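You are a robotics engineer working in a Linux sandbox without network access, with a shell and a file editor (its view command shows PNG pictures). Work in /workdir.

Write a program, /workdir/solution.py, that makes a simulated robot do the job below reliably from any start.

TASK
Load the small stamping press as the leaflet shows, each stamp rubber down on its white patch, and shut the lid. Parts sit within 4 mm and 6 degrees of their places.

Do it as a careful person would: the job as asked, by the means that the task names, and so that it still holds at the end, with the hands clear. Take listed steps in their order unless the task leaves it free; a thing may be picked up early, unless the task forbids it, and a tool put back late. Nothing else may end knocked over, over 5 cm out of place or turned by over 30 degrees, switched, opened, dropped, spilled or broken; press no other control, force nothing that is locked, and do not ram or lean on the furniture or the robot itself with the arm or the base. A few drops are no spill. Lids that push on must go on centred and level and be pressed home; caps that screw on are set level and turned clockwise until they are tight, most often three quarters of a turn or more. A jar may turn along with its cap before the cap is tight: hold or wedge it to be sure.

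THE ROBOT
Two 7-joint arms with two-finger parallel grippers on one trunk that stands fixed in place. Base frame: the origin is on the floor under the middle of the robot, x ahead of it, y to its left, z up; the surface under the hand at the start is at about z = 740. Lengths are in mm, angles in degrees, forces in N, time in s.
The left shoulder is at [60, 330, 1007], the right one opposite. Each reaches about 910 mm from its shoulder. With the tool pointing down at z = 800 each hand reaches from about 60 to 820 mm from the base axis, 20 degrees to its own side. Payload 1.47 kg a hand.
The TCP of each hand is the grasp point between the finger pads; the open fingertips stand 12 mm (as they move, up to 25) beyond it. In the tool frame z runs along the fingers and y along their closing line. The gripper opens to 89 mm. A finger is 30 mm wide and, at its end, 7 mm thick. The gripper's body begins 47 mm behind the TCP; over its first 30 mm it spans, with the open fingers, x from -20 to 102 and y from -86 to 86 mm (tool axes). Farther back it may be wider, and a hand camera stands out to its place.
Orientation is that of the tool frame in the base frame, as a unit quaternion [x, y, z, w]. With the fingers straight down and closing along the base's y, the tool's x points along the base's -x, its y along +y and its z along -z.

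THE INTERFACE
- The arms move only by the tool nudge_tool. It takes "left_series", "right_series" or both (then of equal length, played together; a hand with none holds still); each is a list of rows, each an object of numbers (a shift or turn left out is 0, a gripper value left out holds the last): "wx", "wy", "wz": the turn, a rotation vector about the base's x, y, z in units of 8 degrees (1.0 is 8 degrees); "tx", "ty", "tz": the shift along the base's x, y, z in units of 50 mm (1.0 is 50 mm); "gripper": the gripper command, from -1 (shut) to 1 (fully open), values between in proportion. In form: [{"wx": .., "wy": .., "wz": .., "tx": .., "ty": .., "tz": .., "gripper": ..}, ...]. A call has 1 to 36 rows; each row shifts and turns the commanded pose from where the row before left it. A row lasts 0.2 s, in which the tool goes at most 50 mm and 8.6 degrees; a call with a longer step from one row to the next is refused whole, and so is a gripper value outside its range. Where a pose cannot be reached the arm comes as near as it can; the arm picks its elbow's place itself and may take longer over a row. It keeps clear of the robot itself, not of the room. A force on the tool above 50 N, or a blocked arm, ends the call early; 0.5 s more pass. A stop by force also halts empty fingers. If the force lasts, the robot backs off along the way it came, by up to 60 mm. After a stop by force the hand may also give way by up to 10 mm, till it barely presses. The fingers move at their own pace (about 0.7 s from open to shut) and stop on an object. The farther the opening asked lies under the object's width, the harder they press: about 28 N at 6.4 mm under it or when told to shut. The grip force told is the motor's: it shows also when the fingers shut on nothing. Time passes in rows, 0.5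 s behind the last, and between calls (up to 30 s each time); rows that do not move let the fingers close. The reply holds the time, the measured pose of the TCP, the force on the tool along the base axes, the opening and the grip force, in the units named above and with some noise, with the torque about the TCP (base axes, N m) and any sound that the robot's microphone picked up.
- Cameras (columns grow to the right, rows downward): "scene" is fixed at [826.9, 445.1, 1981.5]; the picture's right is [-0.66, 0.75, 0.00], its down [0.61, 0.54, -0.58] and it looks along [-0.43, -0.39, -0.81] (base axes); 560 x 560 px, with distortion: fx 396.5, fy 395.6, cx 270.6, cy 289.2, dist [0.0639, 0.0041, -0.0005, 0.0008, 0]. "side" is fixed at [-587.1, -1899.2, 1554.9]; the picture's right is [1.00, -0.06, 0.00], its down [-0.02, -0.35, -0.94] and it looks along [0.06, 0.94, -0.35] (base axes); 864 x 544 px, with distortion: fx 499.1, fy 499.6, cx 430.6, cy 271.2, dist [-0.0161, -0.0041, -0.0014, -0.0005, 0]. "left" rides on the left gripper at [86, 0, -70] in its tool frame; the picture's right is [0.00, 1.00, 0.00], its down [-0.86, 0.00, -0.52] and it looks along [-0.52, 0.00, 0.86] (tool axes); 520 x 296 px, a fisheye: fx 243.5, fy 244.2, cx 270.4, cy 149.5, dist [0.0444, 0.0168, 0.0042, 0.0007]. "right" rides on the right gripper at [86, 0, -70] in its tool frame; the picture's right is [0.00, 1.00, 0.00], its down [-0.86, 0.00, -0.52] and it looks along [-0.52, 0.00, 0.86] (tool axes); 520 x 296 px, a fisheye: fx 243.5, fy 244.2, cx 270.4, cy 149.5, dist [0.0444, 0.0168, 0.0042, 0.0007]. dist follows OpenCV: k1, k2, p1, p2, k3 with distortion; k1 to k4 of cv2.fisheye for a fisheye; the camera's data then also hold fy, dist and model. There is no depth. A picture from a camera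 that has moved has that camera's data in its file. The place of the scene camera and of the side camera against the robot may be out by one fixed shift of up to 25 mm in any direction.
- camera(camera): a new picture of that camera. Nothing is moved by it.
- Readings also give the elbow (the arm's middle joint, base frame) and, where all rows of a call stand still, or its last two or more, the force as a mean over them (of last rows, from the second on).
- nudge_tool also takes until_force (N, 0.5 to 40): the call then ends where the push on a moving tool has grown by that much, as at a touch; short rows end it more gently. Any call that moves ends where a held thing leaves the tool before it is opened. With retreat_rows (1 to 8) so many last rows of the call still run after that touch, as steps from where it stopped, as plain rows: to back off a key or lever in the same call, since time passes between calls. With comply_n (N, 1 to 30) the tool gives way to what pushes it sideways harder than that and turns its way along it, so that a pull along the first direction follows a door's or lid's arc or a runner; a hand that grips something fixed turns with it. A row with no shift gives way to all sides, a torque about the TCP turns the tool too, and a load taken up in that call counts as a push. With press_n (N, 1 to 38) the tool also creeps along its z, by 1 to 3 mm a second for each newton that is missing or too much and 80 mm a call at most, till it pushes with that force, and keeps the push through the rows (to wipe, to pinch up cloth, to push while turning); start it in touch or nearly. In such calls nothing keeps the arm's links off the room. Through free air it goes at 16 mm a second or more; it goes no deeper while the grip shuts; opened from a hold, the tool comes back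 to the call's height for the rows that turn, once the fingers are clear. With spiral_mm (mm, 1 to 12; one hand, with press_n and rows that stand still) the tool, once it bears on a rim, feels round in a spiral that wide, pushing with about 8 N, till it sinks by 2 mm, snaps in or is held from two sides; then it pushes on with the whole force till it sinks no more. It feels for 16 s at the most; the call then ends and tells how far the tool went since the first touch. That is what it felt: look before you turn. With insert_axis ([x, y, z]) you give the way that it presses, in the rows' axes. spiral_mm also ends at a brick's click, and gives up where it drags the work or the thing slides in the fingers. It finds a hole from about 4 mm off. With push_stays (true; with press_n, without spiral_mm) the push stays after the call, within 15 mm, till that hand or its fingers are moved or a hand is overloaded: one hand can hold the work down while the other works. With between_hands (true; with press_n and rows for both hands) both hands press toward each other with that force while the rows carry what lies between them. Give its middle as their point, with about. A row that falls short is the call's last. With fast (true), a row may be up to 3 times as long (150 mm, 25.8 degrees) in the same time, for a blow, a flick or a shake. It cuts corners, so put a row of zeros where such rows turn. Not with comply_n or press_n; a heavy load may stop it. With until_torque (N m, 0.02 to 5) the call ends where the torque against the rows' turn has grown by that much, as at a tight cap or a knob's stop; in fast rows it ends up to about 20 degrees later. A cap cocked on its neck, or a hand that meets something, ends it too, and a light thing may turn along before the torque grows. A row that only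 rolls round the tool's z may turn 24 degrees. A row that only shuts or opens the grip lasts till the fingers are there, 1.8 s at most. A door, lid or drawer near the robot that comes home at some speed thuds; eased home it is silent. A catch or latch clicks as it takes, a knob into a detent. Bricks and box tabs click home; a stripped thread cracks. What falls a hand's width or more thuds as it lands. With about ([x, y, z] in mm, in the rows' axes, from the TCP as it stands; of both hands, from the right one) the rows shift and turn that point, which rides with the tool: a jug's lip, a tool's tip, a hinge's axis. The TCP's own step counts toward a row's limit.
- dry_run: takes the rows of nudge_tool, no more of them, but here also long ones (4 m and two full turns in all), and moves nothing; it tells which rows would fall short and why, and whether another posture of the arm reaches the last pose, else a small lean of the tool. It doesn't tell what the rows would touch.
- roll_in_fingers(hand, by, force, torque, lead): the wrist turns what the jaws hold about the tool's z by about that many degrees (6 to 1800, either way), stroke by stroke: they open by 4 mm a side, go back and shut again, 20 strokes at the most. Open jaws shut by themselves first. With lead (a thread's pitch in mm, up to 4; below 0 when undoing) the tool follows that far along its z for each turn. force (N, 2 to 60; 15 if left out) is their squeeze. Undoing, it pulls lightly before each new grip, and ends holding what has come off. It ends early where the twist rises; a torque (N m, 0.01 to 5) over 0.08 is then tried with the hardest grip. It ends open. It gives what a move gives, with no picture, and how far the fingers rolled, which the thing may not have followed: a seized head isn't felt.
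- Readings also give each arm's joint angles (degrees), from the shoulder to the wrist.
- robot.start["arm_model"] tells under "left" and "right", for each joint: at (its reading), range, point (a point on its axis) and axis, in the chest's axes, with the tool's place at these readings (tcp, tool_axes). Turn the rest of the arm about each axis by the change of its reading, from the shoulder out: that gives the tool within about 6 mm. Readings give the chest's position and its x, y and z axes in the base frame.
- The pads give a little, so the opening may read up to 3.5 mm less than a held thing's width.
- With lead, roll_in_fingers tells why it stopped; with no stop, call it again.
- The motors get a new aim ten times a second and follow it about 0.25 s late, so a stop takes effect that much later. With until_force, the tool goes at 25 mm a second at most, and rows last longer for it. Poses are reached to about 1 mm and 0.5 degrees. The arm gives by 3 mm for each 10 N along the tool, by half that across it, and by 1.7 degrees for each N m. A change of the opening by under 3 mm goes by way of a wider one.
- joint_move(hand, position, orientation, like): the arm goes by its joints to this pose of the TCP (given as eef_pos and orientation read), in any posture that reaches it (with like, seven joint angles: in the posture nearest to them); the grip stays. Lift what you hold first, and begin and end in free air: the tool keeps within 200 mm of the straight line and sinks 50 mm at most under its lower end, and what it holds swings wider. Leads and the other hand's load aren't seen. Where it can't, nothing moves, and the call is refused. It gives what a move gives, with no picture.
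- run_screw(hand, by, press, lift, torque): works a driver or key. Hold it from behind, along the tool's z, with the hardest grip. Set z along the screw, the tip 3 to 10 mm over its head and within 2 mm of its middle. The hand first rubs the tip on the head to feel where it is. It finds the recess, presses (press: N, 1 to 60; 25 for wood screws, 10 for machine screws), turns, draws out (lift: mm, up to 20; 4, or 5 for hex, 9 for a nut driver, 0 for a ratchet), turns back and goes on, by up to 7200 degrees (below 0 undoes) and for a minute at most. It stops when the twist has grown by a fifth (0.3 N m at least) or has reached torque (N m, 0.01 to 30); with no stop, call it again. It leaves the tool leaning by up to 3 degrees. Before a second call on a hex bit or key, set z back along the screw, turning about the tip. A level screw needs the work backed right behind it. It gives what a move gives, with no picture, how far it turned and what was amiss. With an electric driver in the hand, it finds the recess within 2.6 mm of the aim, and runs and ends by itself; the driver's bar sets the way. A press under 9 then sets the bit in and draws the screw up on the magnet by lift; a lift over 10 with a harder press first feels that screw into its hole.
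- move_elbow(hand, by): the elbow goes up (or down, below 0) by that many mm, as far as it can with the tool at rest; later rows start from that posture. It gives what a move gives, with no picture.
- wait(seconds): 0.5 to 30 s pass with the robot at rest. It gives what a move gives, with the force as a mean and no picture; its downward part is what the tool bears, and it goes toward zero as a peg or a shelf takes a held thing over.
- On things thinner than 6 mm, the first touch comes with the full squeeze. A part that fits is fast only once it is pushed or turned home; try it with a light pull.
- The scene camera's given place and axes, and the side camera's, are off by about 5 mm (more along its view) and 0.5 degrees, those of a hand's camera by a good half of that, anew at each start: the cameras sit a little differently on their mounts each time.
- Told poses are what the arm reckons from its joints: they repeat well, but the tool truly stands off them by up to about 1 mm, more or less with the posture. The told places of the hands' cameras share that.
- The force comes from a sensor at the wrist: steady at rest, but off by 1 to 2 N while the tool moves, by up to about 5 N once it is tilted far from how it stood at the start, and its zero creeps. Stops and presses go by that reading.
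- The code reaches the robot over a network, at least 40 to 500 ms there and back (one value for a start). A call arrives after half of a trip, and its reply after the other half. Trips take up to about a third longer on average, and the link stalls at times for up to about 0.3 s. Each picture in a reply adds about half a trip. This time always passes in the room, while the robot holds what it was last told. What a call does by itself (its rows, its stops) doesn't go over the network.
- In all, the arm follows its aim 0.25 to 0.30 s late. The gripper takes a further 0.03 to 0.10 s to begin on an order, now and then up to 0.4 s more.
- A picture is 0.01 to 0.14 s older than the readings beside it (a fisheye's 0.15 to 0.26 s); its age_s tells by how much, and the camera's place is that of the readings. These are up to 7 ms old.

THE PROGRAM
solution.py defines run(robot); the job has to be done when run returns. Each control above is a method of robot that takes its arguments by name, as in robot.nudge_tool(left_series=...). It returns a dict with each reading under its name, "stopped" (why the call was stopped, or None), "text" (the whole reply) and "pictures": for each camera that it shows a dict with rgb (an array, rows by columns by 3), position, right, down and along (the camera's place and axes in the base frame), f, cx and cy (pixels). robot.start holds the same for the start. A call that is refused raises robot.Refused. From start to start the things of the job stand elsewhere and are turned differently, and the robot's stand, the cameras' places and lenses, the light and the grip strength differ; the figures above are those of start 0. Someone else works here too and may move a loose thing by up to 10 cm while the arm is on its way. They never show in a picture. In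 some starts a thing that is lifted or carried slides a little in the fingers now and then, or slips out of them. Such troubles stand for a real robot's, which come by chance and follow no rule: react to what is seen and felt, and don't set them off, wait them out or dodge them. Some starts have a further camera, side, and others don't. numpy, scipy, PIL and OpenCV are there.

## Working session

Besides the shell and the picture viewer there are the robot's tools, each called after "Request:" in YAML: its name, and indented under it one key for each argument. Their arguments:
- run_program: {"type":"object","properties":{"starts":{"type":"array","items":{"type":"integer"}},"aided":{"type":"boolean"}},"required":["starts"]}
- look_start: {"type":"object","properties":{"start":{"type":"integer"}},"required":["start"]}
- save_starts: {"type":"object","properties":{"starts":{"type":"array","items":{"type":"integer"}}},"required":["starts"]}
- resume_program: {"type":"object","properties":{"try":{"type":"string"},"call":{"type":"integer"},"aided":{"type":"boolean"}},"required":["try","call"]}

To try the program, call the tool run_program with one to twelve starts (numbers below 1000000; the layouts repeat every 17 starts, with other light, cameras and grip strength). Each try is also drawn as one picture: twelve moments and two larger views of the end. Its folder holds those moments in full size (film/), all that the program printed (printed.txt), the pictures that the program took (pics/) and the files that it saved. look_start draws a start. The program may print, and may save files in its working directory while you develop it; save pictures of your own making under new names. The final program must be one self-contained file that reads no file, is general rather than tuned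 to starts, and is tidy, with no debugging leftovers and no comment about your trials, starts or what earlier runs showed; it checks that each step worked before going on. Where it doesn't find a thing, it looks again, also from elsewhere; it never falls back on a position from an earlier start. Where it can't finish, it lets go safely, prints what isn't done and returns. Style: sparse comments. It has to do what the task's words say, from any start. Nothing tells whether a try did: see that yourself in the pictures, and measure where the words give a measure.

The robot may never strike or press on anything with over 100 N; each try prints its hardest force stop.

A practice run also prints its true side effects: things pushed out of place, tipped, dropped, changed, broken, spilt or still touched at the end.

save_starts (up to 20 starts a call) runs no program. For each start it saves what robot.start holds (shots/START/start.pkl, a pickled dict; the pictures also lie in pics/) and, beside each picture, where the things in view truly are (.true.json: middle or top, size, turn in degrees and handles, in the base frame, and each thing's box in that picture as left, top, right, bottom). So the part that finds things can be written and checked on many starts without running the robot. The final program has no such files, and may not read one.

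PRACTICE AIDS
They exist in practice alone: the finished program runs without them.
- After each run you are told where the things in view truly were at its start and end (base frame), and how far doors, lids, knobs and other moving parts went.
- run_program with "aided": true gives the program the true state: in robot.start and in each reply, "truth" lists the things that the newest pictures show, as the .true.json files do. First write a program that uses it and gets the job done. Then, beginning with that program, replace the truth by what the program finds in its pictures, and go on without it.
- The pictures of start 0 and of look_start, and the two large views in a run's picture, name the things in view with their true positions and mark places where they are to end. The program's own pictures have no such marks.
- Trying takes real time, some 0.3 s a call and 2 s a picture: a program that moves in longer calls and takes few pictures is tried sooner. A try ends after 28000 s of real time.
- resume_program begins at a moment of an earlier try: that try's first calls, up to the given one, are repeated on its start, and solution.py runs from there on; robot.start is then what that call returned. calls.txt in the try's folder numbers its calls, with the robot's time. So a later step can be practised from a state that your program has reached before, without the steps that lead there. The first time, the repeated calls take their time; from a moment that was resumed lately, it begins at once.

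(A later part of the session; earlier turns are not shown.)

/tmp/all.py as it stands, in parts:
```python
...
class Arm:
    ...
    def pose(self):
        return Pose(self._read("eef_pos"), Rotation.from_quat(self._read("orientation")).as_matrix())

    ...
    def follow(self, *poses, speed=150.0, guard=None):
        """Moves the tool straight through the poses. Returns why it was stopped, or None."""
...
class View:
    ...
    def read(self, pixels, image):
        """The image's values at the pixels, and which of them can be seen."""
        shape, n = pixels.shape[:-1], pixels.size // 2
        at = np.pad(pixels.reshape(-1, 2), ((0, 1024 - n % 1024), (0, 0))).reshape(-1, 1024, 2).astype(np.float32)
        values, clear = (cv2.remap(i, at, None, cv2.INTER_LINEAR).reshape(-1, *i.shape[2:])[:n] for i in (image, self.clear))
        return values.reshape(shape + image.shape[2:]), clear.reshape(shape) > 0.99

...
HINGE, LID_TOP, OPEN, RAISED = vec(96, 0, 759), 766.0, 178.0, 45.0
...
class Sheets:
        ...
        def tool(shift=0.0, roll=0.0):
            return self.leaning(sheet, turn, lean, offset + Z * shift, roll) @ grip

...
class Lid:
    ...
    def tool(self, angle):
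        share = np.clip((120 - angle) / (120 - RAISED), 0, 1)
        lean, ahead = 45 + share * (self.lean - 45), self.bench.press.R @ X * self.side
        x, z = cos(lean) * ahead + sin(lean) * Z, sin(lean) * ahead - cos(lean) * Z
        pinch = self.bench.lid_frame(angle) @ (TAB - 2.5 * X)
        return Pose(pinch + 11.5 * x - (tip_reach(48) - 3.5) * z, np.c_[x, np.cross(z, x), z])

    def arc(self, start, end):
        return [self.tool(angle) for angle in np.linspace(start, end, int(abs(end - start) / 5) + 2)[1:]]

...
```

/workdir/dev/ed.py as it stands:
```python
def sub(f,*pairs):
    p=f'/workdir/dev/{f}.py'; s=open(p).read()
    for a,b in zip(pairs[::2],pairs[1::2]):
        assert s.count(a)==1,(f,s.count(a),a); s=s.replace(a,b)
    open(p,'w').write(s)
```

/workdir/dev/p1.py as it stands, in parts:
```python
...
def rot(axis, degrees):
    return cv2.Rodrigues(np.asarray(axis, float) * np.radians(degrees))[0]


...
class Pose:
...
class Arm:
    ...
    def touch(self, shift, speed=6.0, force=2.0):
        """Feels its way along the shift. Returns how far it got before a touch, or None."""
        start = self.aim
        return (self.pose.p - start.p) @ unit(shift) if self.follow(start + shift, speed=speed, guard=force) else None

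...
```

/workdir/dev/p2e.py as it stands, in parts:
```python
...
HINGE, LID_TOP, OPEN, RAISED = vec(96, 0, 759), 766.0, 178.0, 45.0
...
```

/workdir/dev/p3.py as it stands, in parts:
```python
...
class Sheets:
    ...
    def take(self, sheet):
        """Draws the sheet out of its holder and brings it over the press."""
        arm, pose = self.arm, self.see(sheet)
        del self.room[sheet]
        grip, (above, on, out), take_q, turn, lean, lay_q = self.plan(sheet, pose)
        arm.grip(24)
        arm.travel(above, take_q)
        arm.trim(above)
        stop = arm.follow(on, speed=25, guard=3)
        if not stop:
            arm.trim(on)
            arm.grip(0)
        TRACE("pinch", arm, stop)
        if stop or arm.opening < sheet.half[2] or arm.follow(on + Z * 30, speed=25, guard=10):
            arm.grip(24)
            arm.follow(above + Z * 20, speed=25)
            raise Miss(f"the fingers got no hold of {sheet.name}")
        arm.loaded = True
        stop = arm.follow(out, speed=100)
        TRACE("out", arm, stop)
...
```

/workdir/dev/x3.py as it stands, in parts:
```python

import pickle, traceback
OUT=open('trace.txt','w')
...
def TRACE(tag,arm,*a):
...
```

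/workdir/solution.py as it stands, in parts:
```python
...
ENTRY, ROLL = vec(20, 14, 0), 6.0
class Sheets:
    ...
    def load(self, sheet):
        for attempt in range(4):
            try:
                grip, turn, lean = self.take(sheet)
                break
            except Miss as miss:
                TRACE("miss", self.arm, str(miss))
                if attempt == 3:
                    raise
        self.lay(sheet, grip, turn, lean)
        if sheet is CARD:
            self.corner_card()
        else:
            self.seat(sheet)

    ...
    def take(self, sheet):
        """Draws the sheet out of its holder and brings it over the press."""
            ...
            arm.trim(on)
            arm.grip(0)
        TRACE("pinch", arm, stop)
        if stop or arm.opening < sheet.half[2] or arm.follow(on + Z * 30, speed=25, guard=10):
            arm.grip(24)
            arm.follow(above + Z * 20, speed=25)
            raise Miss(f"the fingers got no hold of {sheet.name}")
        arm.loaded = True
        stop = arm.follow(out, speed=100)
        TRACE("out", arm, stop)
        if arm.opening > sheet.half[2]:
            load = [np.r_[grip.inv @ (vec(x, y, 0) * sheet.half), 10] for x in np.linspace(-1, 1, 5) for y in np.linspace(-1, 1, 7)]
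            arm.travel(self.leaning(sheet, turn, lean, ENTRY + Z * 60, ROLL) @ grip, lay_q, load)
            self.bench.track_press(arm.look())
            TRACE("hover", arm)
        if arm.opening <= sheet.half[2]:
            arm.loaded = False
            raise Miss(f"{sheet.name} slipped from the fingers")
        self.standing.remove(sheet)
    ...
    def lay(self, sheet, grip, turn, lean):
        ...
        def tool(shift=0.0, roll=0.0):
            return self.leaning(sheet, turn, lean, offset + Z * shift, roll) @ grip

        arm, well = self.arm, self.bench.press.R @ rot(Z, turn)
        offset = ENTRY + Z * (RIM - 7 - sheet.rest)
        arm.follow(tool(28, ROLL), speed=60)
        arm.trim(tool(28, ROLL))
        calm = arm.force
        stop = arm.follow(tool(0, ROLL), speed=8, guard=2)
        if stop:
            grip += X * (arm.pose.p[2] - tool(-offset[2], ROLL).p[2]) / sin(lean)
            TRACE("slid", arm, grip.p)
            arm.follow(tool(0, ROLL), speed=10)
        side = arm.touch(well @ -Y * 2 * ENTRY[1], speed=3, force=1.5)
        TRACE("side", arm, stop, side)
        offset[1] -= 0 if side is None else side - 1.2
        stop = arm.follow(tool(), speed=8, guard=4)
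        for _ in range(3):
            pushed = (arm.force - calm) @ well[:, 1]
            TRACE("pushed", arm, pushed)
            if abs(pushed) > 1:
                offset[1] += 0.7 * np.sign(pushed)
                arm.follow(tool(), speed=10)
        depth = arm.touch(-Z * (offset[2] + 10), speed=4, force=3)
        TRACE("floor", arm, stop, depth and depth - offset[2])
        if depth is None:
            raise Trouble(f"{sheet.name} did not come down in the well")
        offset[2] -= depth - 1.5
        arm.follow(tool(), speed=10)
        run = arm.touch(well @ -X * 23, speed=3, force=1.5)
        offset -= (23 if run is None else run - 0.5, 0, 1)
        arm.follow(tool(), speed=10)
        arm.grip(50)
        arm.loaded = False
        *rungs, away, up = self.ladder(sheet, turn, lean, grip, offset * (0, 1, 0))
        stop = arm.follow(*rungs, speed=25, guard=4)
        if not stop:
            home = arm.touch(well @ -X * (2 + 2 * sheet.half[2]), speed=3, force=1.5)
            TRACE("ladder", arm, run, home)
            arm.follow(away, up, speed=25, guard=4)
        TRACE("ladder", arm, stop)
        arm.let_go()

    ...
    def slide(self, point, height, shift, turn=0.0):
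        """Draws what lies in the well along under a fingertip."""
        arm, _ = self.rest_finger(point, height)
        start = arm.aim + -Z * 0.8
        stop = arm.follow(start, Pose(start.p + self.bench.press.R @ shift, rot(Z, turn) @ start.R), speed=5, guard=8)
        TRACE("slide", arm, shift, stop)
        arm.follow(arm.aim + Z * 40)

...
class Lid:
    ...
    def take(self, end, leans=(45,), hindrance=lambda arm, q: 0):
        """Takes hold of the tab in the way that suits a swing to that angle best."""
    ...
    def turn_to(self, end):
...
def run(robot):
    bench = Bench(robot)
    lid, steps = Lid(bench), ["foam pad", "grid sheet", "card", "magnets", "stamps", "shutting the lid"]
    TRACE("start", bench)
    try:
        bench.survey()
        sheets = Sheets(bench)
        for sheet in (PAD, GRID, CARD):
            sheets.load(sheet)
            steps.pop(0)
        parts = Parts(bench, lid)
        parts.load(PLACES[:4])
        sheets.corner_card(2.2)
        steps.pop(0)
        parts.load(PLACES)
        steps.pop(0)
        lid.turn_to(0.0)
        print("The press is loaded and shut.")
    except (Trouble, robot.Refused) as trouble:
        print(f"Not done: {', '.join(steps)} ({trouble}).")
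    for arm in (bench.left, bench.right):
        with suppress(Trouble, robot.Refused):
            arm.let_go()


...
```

View /workdir/v/a.png

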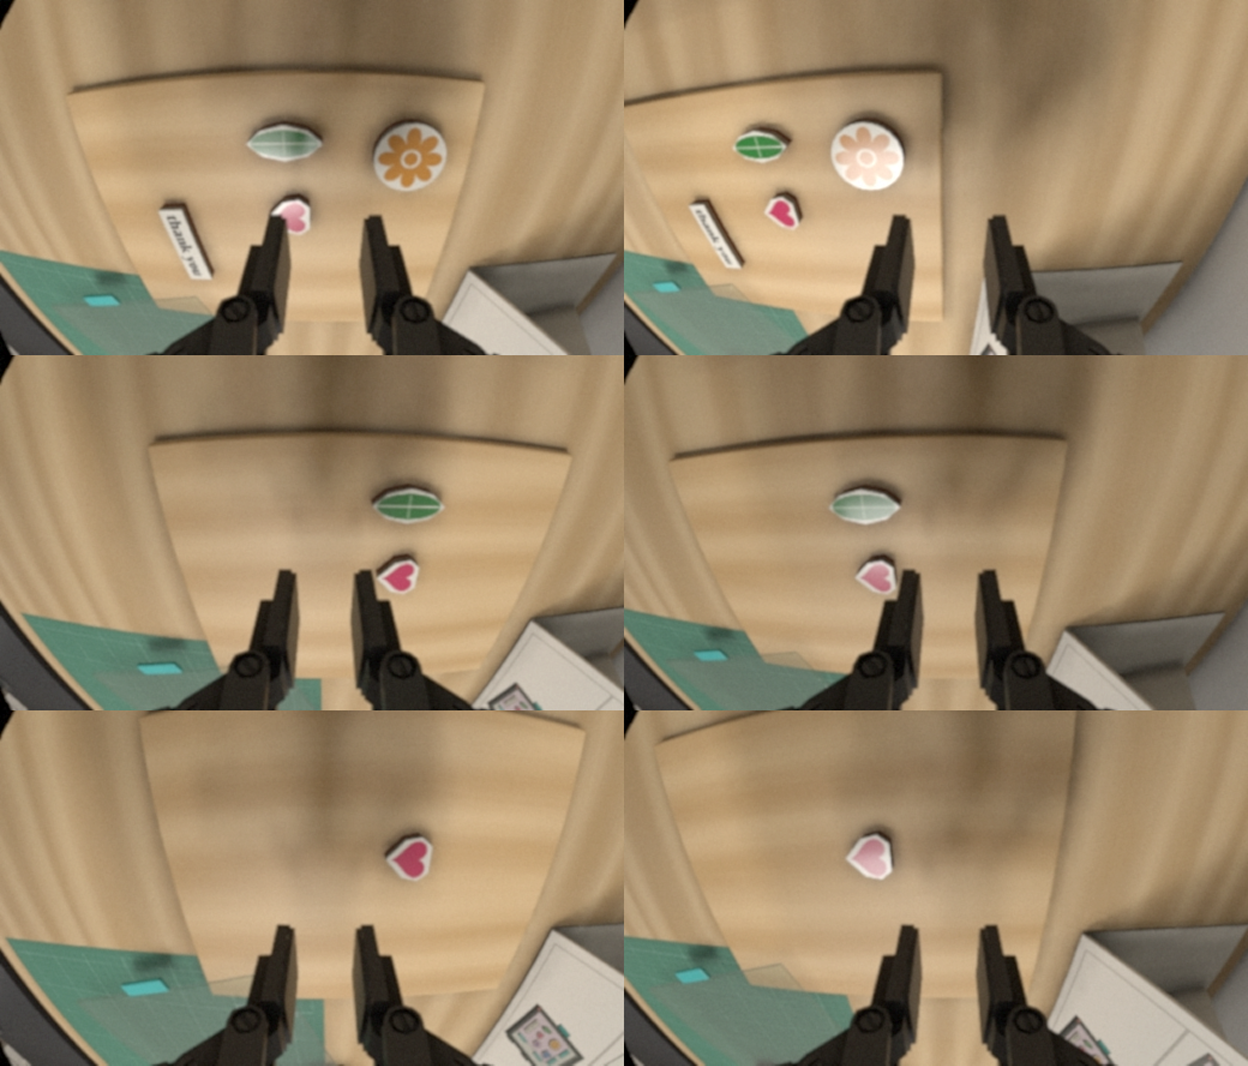

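```bash
cd /workdir; cat > /tmp/e.py <<'E'
exec(open('/workdir/dev/ed.py').read())
sub('p3b','''        if not stop:
            self.arm.follow(*self.arc(last, end + 2 * np.sign(end - last)), speed=5, guard=3)
''','''        for guard in () if stop else (3, 5, 8):
            self.arm.follow(self.tool(end + 2 * np.sign(end - last)), speed=5, guard=guard)
            if self.arm.pose.p[2] < self.tool(end).p[2] + 1 or end == RAISED:
                break
''')
E
python3 /tmp/e.py; ls -d runs/*start* | wc -l; grep -hE "miss.*(pad|sheet|card)" runs/*/trace.txt | cut -c1-90 | sort -k2 | uniq -c -f1 | head; echo; grep -lE " lost " runs/*/trace.txt | wc -l; grep -HE " (lost|slid) " runs/0[23]*/trace.txt | sed -E 's/ +/ /g; s/runs.//; s/.trace.txt//' | cut -c1-140 | tail -50
```

```text
82
      1 317 miss the fingers got no hold of the card  r o24.4
      1 184 miss the grid sheet slipped from the fingers  r o0.0

11
022_start41:916 lost stopped in row 15 (left hand): the held thing left l o0.0 |star r [ -10.2 -169.2 744. ] y-21 t180
022_start41:1146 lost None l o0.0 |leaf r [-41.8 -72. 762. ] y11 t180
022_start48:487 lost stopped in row 17 (left hand): the held thing left l o0.0 |teal m [ 43.2 55.2 756. ] y-176 t90
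028_start34:290 slid [61.3 0. 0. ] r o1.1
028_start35:258 slid [87.5 0. 0. ] r o1.6
028_start39:1083 lost stopped in row 13 (left hand): the held thing left l o0.0 |heart [-165.5 -16. 752. ] y179 t180
028_start47:640 lost stopped in row 3 (right hand): the held thing left r o0.0 |teal m [237.7 176.7 744. ] y155 t0
031_start35:266 slid [87.4 0. 0. ] r o1.6
032_start53:1360 lost stopped in row 3 (left hand): the force on the too l o12.0 |small [ 3.5 0. 749. ] y0 t0 |daisy [-37.9 24.3 754. ] y-17
032_start55:124 slid [89.4 0. 0. ] r o3.9
032_start55:1328 lost stopped in row 3 (right hand): the force on the to r o12.0 |small [ 3.5 -0. 749. ] y0 t0 |daisy [-39. 26. 754.] y-180 
032_start60:657 lost stopped in row 8 (left hand): the held thing left l o0.0 |greeti [-181.4 182. 752. ] y164 t180
034_start73:1014 lost None l o14.4 |butter [-132.5 -209. 744. ] y-180 t180
034_start74:141 slid [80.8 0. 0. ] r o3.9
034_start74:254 slid [78. 0. 0.] r o1.5
034_start81:226 slid [82.8 0. 0. ] r o1.7
034_start81:321 slid [59.4 0. 0. ] r o1.2
034_start81:493 lost None l o0.0
035_start80:268 slid [77.7 0. 0. ] r o1.6
035_start80:356 slid [59.8 0. 0. ] r o1.2
035_start83:777 lost stopped in row 8 (left hand): the held thing left l o0.0 |butter [369.6 -82.9 752. ] y9 t180
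035_start85:622 lost stopped in row 10 (left hand): the held thing left l o0.0 |teal m [ 169.6 -147.4 752. ] y-76 t0
```

```bash
cd /workdir; grep -l "grid sheet slipped" runs/*/trace.txt; f=$(grep -l "grid sheet slipped" runs/*/trace.txt | head -1); sed -E 's/ +/ /g' $f | awk '$1>=150 && $1<=330' | cut -c1-200 | head -30; tail -1 $f; cat $(dirname $f)/printed.txt; sed -n 135,250p dev/p2.py
```

```text
runs/022_start48/trace.txt
150 track False 1.0 0.29 -0.00 r o50.4
160 feel [0. 0.] -0.44 r o0.0
181 pinch None r o1.6
184 STOP nudge_tool stopped in row 1 (right hand): the held thing left the tool; the commanded pose is now the measured one
184 out stopped in row 1 (right hand): the held thing left r o0.0 |magnet hand[ -0.9 -0.6 102.9] y-90 t91
184 miss the grid sheet slipped from the fingers r o0.0
207 pinch None r o1.6
211 out None r o1.6 |magnet hand[ 1. 0.6 70. ] y-7 t90
218 track False 0.92 1.0 0.01 r o1.6
218 hover r o1.6 |magnet hand[ 0.6 -0.1 70.4] y86 t50
226 side None 5.2 r o1.6 |magnet [ -5.2 -4.8 816. ] y-4 t50
228 pushed -0.70 r o1.6
228 pushed -0.70 r o1.6
228 pushed -0.70 r o1.6
231 floor None 2.8 r o1.6 |magnet [ -5.7 0.6 805. ] y0 t49
242 ladder 5.6 -0.42 r o50.4 |magnet [ -1.6 0.4 763. ] y0 t11 |thick [ 1.3 -0.4 746. ] y0 t0
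246 ladder None r o50.4 |magnet [ -0.3 1.1 749. ] y0 t0
254 track False 0.94 0.92 0.04 r o50.4
263 feel [0. 0.] -1.0 r o0.0
281 pinch None r o1.2
284 out None r o1.2 |lilac hand[ 0.3 -0.1 52.3] y-83 t90
292 track False 0.99 0.79 -0.22 r o1.2
292 hover r o1.2 |lilac hand[-0.2 -0.8 52.6] y85 t50
303 side None 6.5 r o1.2 |lilac [-15.2 -21.7 802. ] y-6 t50
305 pushed 0.07 r o1.2
305 pushed 0.07 r o1.2
305 pushed 0.07 r o1.2
308 floor None 3.7 r o1.2 |lilac [-17.3 -18. 793. ] y0 t49
322 ladder 15.0 None r o49.7 |lilac [-18.2 -17.7 758. ] y0 t8
326 ladder None r o49.7 |lilac [-18.2 -17.7 750. ] y0 t0
END fo1.4 gr1.1 li0.6 te0.6 te1.9 te1.2 te91.1 st325.6/y20 bu418.1/y179 da504.3/y-16 gr303.8/y164 le396.5/y-36/t0 he397.2/y164 lid[]
Not done: magnets, stamps, shutting the lid (the left arm was stopped on its way: stopped (left hand): the held thing left the tool; the commanded pose is now the measured one).
fo1.4 gr1.1 li0.6 te0.6 te1.9 te1.2 te91.1 st325.6/y20 bu418.1/y179 da504.3/y-16 gr303.8/y164 le396.5/y-36/t0 he397.2/y164 lid[] 184miss 414miss 487lost 490miss 804miss 843miss


def press_marks(view, pose, reach):
    eye = pose.inv @ view.camera().p
    outer = outline((*FRAME, 8.5), eye, 8, Z * (RIM - 8.5))
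    outer = outer[outer[:, 0, 0] < FRAME[0] - 1]
    if reach > 4:
        return [find_edges(view, pose, outer, grey(view), reach, 0.3), spot_dot(view, pose, reach)]
    inner, well = [np.zeros((0, 3, 3))], np.r_[WELL, 0]
    for side in (X, -X, Y, -Y):
        if (side * well - eye) @ side > 0.25 * (eye[2] - RIM):
            middle, run = side * well + Z * RIM, np.cross(Z, side) * well
            inner.append(line(middle - run, middle + run, -side, 8))
    return [find_edges(view, pose, outer, view.rgb, reach, 14), spot_dot(view, pose, reach),
            find_edges(view, pose, np.concatenate(inner), view.rgb.mean(2), reach, 6)]


def find_press(views):
    """Tries a dark frame in every direction around each red dot."""
    rim, around = (np.concatenate([line((*a, RIM), (*b, RIM), Z, 12)[:, 0] for a, b in zip(c, np.roll(c, 1, 0))])
                   for c in ((FRAME + margin) * [(1, 1), (1, -1), (-1, -1), (-1, 1)] for margin in (-7, 14)))
    turns = np.array([rot(Z, yaw) for yaw in range(0, 360, 2)])
    greys, best = [grey(view) * (view.logs.mean(2) < np.percentile(view.logs, 70)) for view in views], (0.5, None)
    for view in views:
        for blob in blobs(red(view) * view.clear > 0.3):
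            dot = view.onto(blob.mean(0)[::-1], RIM)
            if not 3 <= len(blob) < 400 or not 150 < dot[0] < 1000 or abs(dot[1]) > 700:
                continue
            shares = []
            for ring in (rim, around):
                points = dot + (ring - DOT) @ turns.transpose(0, 2, 1)
                values, seen = np.array([v.sample(points, g) for v, g in zip(views, greys)]).swapaxes(0, 1)
                shares.append((values * seen).sum((0, 2)) / np.maximum(seen.sum((0, 2)), 0.7 * len(ring)))
            score = shares[0] - shares[1]
            if score.max() > best[0]:
                R = turns[score.argmax()]
                best = score.max(), Pose(dot - R @ DOT, R)
    return best[1]


# ---------------------------------------------------------------- finding the sheets in their holder

SLOT = 746.0


@dataclass(frozen=True)
class Sheet:
    """Its frame lies as the press's will: z is the face that ends up, and x points up while it stands in the holder."""
    name: str
    half: tuple
    slot: float
    rest: float
    face: callable
    back: callable


def black(view):
    return ramp(view.logs.mean(2) - np.percentile(view.logs, 70), -0.7, -1.0)


def lit_grey(view):
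    return grey(view) * (1 - black(view))


PAD = Sheet("the foam pad", (74, 98, 2), -40, FLOOR, black, black)
GRID = Sheet("the grid sheet", (74, 98, 1), 0, FLOOR + 4, lit_grey, black)
CARD = Sheet("the card", (57, 81, 0.5), 40, FLOOR + 5.5, lilac, grey)


def upper_edges(views, near, height, length):
    """Straight edges of that length that the views agree on at that height, as poses with z across the edge."""
    step, half, found = 2.0, 150, []
    maps = [np.dstack(view.sample(plane(near, (half * step,) * 2, step, height), view.logs)).astype(np.float32)
            for view in views]
    for yaw in range(-51, 52, 3):
        steps, seen = [], []
        for image in (cv2.warpAffine(m, cv2.getRotationMatrix2D((half, half), yaw, 1), m.shape[:2]) for m in maps):
            change = np.linalg.norm(cv2.Sobel(cv2.blur(image[..., :3], (5, 1)), -1, 0, 1), axis=2)
            steps.append(cv2.dilate(np.tanh(change), np.ones((3, 1))))
            seen.append(cv2.erode(image[..., 3], np.ones((5, 5))) > 0.99)
        agreed = np.where(np.sum(seen, 0) >= 2, np.where(seen, steps, 1).min(0), 0.5).astype(np.float32)
        kernel = np.r_[np.full(12, -0.5 / 24), np.full(int(length / step), step / length), np.full(12, -0.5 / 24)]
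        score = cv2.GaussianBlur(cv2.filter2D(agreed, -1, kernel[None]), (0, 0), 1)
        for row, column in np.argwhere((score > 0.35) & (score == cv2.dilate(score, np.ones((11, 41))))):
            R = rot(Z, yaw)
            middle = np.r_[near[:2], height] + R @ vec(column - half, row - half, 0) * step
            found.append((score[row, column], Pose(middle, R @ np.c_[Z, X, Y])))
    return sorted(found, key=lambda f: -f[0])[:60]


def find_sheet(views, sheet, near):
    """Needs views of both its sides."""
    half = np.array(sheet.half, float)
    strip = plane((half[0] - 18, 0), (8, half[1] - 10), 4, 0)
    looks = [(view, sheet.face(view), sheet.back(view)) for view in views]

    def likeness(pose):
        shares = {1: [0], -1: [0]}
        for view, face, back in looks:
            sight = unit(view.camera().p - pose @ (X * half[0])) @ pose.R[:, 2]
            values, seen = view.sample(pose @ strip, face if sight > 0 else back)
            if abs(sight) > 0.12 and seen.mean() > 0.4:
                shares[np.sign(sight)].append(values[seen].mean())
        return min(1.0, 2.5 * max(shares[1]), 2.5 * max(shares[-1])) * (max(shares[1]) + max(shares[-1]) + 2) / 4

    def marks(view, pose, reach):
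        edges = outline(half, pose.inv @ view.camera().p, 5)
        return [find_edges(view, pose, edges[edges[:, 0, 0] > half[0] - 55], view.rgb, reach, 10)]

    poses = [(score, edge @ Pose(-X * half[0], rot(X, flip)))
             for score, edge in upper_edges(views, near, SLOT + 2 * half[0], 2 * half[1]) for flip in (0, 180)]
    score, pose = max(((score * likeness(pose), pose) for score, pose in poses), key=lambda f: f[0], default=(0, None))
    if score < 0.3:
        return None
    pose, share = fit_marks(views, pose, marks, (1, 10, 10, 4, 0.5, 0.5), (8, 4, 2, 2))
    return pose if share > 0.55 else None
```

```bash
cd /workdir; cat > /tmp/e.py <<'E'
exec(open('/workdir/dev/ed.py').read())
sub('p3','''        stop = arm.follow(out, speed=100)
        TRACE("out", arm, stop)
''','''        arm.follow(out, speed=100)
        TRACE("out", arm)
''','''        stop = arm.follow(tool(), speed=8, guard=4)
''','''        arm.follow(tool(), speed=8, guard=4)
''','''        TRACE("floor", arm, stop, depth and''','''        TRACE("floor", arm, depth and''',
'''        stop = arm.follow(tool(0, ROLL), speed=8, guard=2)
        if stop:
''','''        if arm.follow(tool(0, ROLL), speed=8, guard=2):
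''','''TRACE("side", arm, stop, side)''','''TRACE("side", arm, side)''',
'''        stop = arm.follow(*rungs, speed=25, guard=4)
        if not stop:
            home = arm.touch(well @ -X * (2 + 2 * sheet.half[2]), speed=3, force=1.5)
            TRACE("ladder", arm, run, home)
            arm.follow(away, up, speed=25, guard=4)
        TRACE("ladder", arm, stop)
''','''        if not arm.follow(*rungs, speed=25, guard=4):
            arm.touch(well @ -X * (2 + 2 * sheet.half[2]), speed=3, force=1.5)
            TRACE("ladder", arm, run)
            arm.follow(away, up, speed=25, guard=4)
        TRACE("ladder", arm)
''','''        stop = arm.follow(start, Pose(start.p + self.bench.press.R @ shift, rot(Z, turn) @ start.R), speed=5, guard=8)
        TRACE("slide", arm, shift, stop)
''','''        arm.follow(start, Pose(start.p + self.bench.press.R @ shift, rot(Z, turn) @ start.R), speed=5, guard=8)
        TRACE("slide", arm, shift)
''','''            try:
                grip, turn, lean = self.take(sheet)
                break
            except Miss as miss:
                TRACE("miss", self.arm, str(miss))
''','''            try:
                grip, turn, lean = self.take(sheet)
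                break
            except Miss:
                TRACE("miss", self.arm, str(sys.exc_info()[1]))
''')
sub('p3c','''            except Miss as miss:
                TRACE("miss", None, str(miss))
''','''            except Miss:
                TRACE("miss", None, str(sys.exc_info()[1]))
                continue
''','''["foam pad", "grid sheet"''','''["opening the lid", "foam pad", "grid sheet"''','''        sheets = Sheets(bench)
''','''        sheets = Sheets(bench)
        lid.turn_to(OPEN)
        steps.pop(0)
''')
s=open('/workdir/dev/x3.py').read().replace('import pickle, traceback','import pickle, traceback, sys'); open('/workdir/dev/x3.py','w').write(s)
E
python3 /tmp/e.py; cat > final.sh <<'E'
cd /workdir; cat dev/p1.py dev/p2a.py dev/p2.py dev/p2c.py dev/p2d.py dev/p2e.py dev/p3*.py | grep -v '^ *TRACE(' > solution.py; python3 -m pyflakes solution.py; python3 -c "import ast;ast.parse(open('solution.py').read())"; wc -l solution.py
E
sh final.sh; python3 -m pyflakes --version; awk 'length>130' solution.py | wc -l; awk 'length>120' solution.py | wc -l; sh mk.sh dev/x3.py
```

```text
2000 solution.py
4
28
python3.13: No module named pyflakes
python3.13: No module named pyflakes
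```

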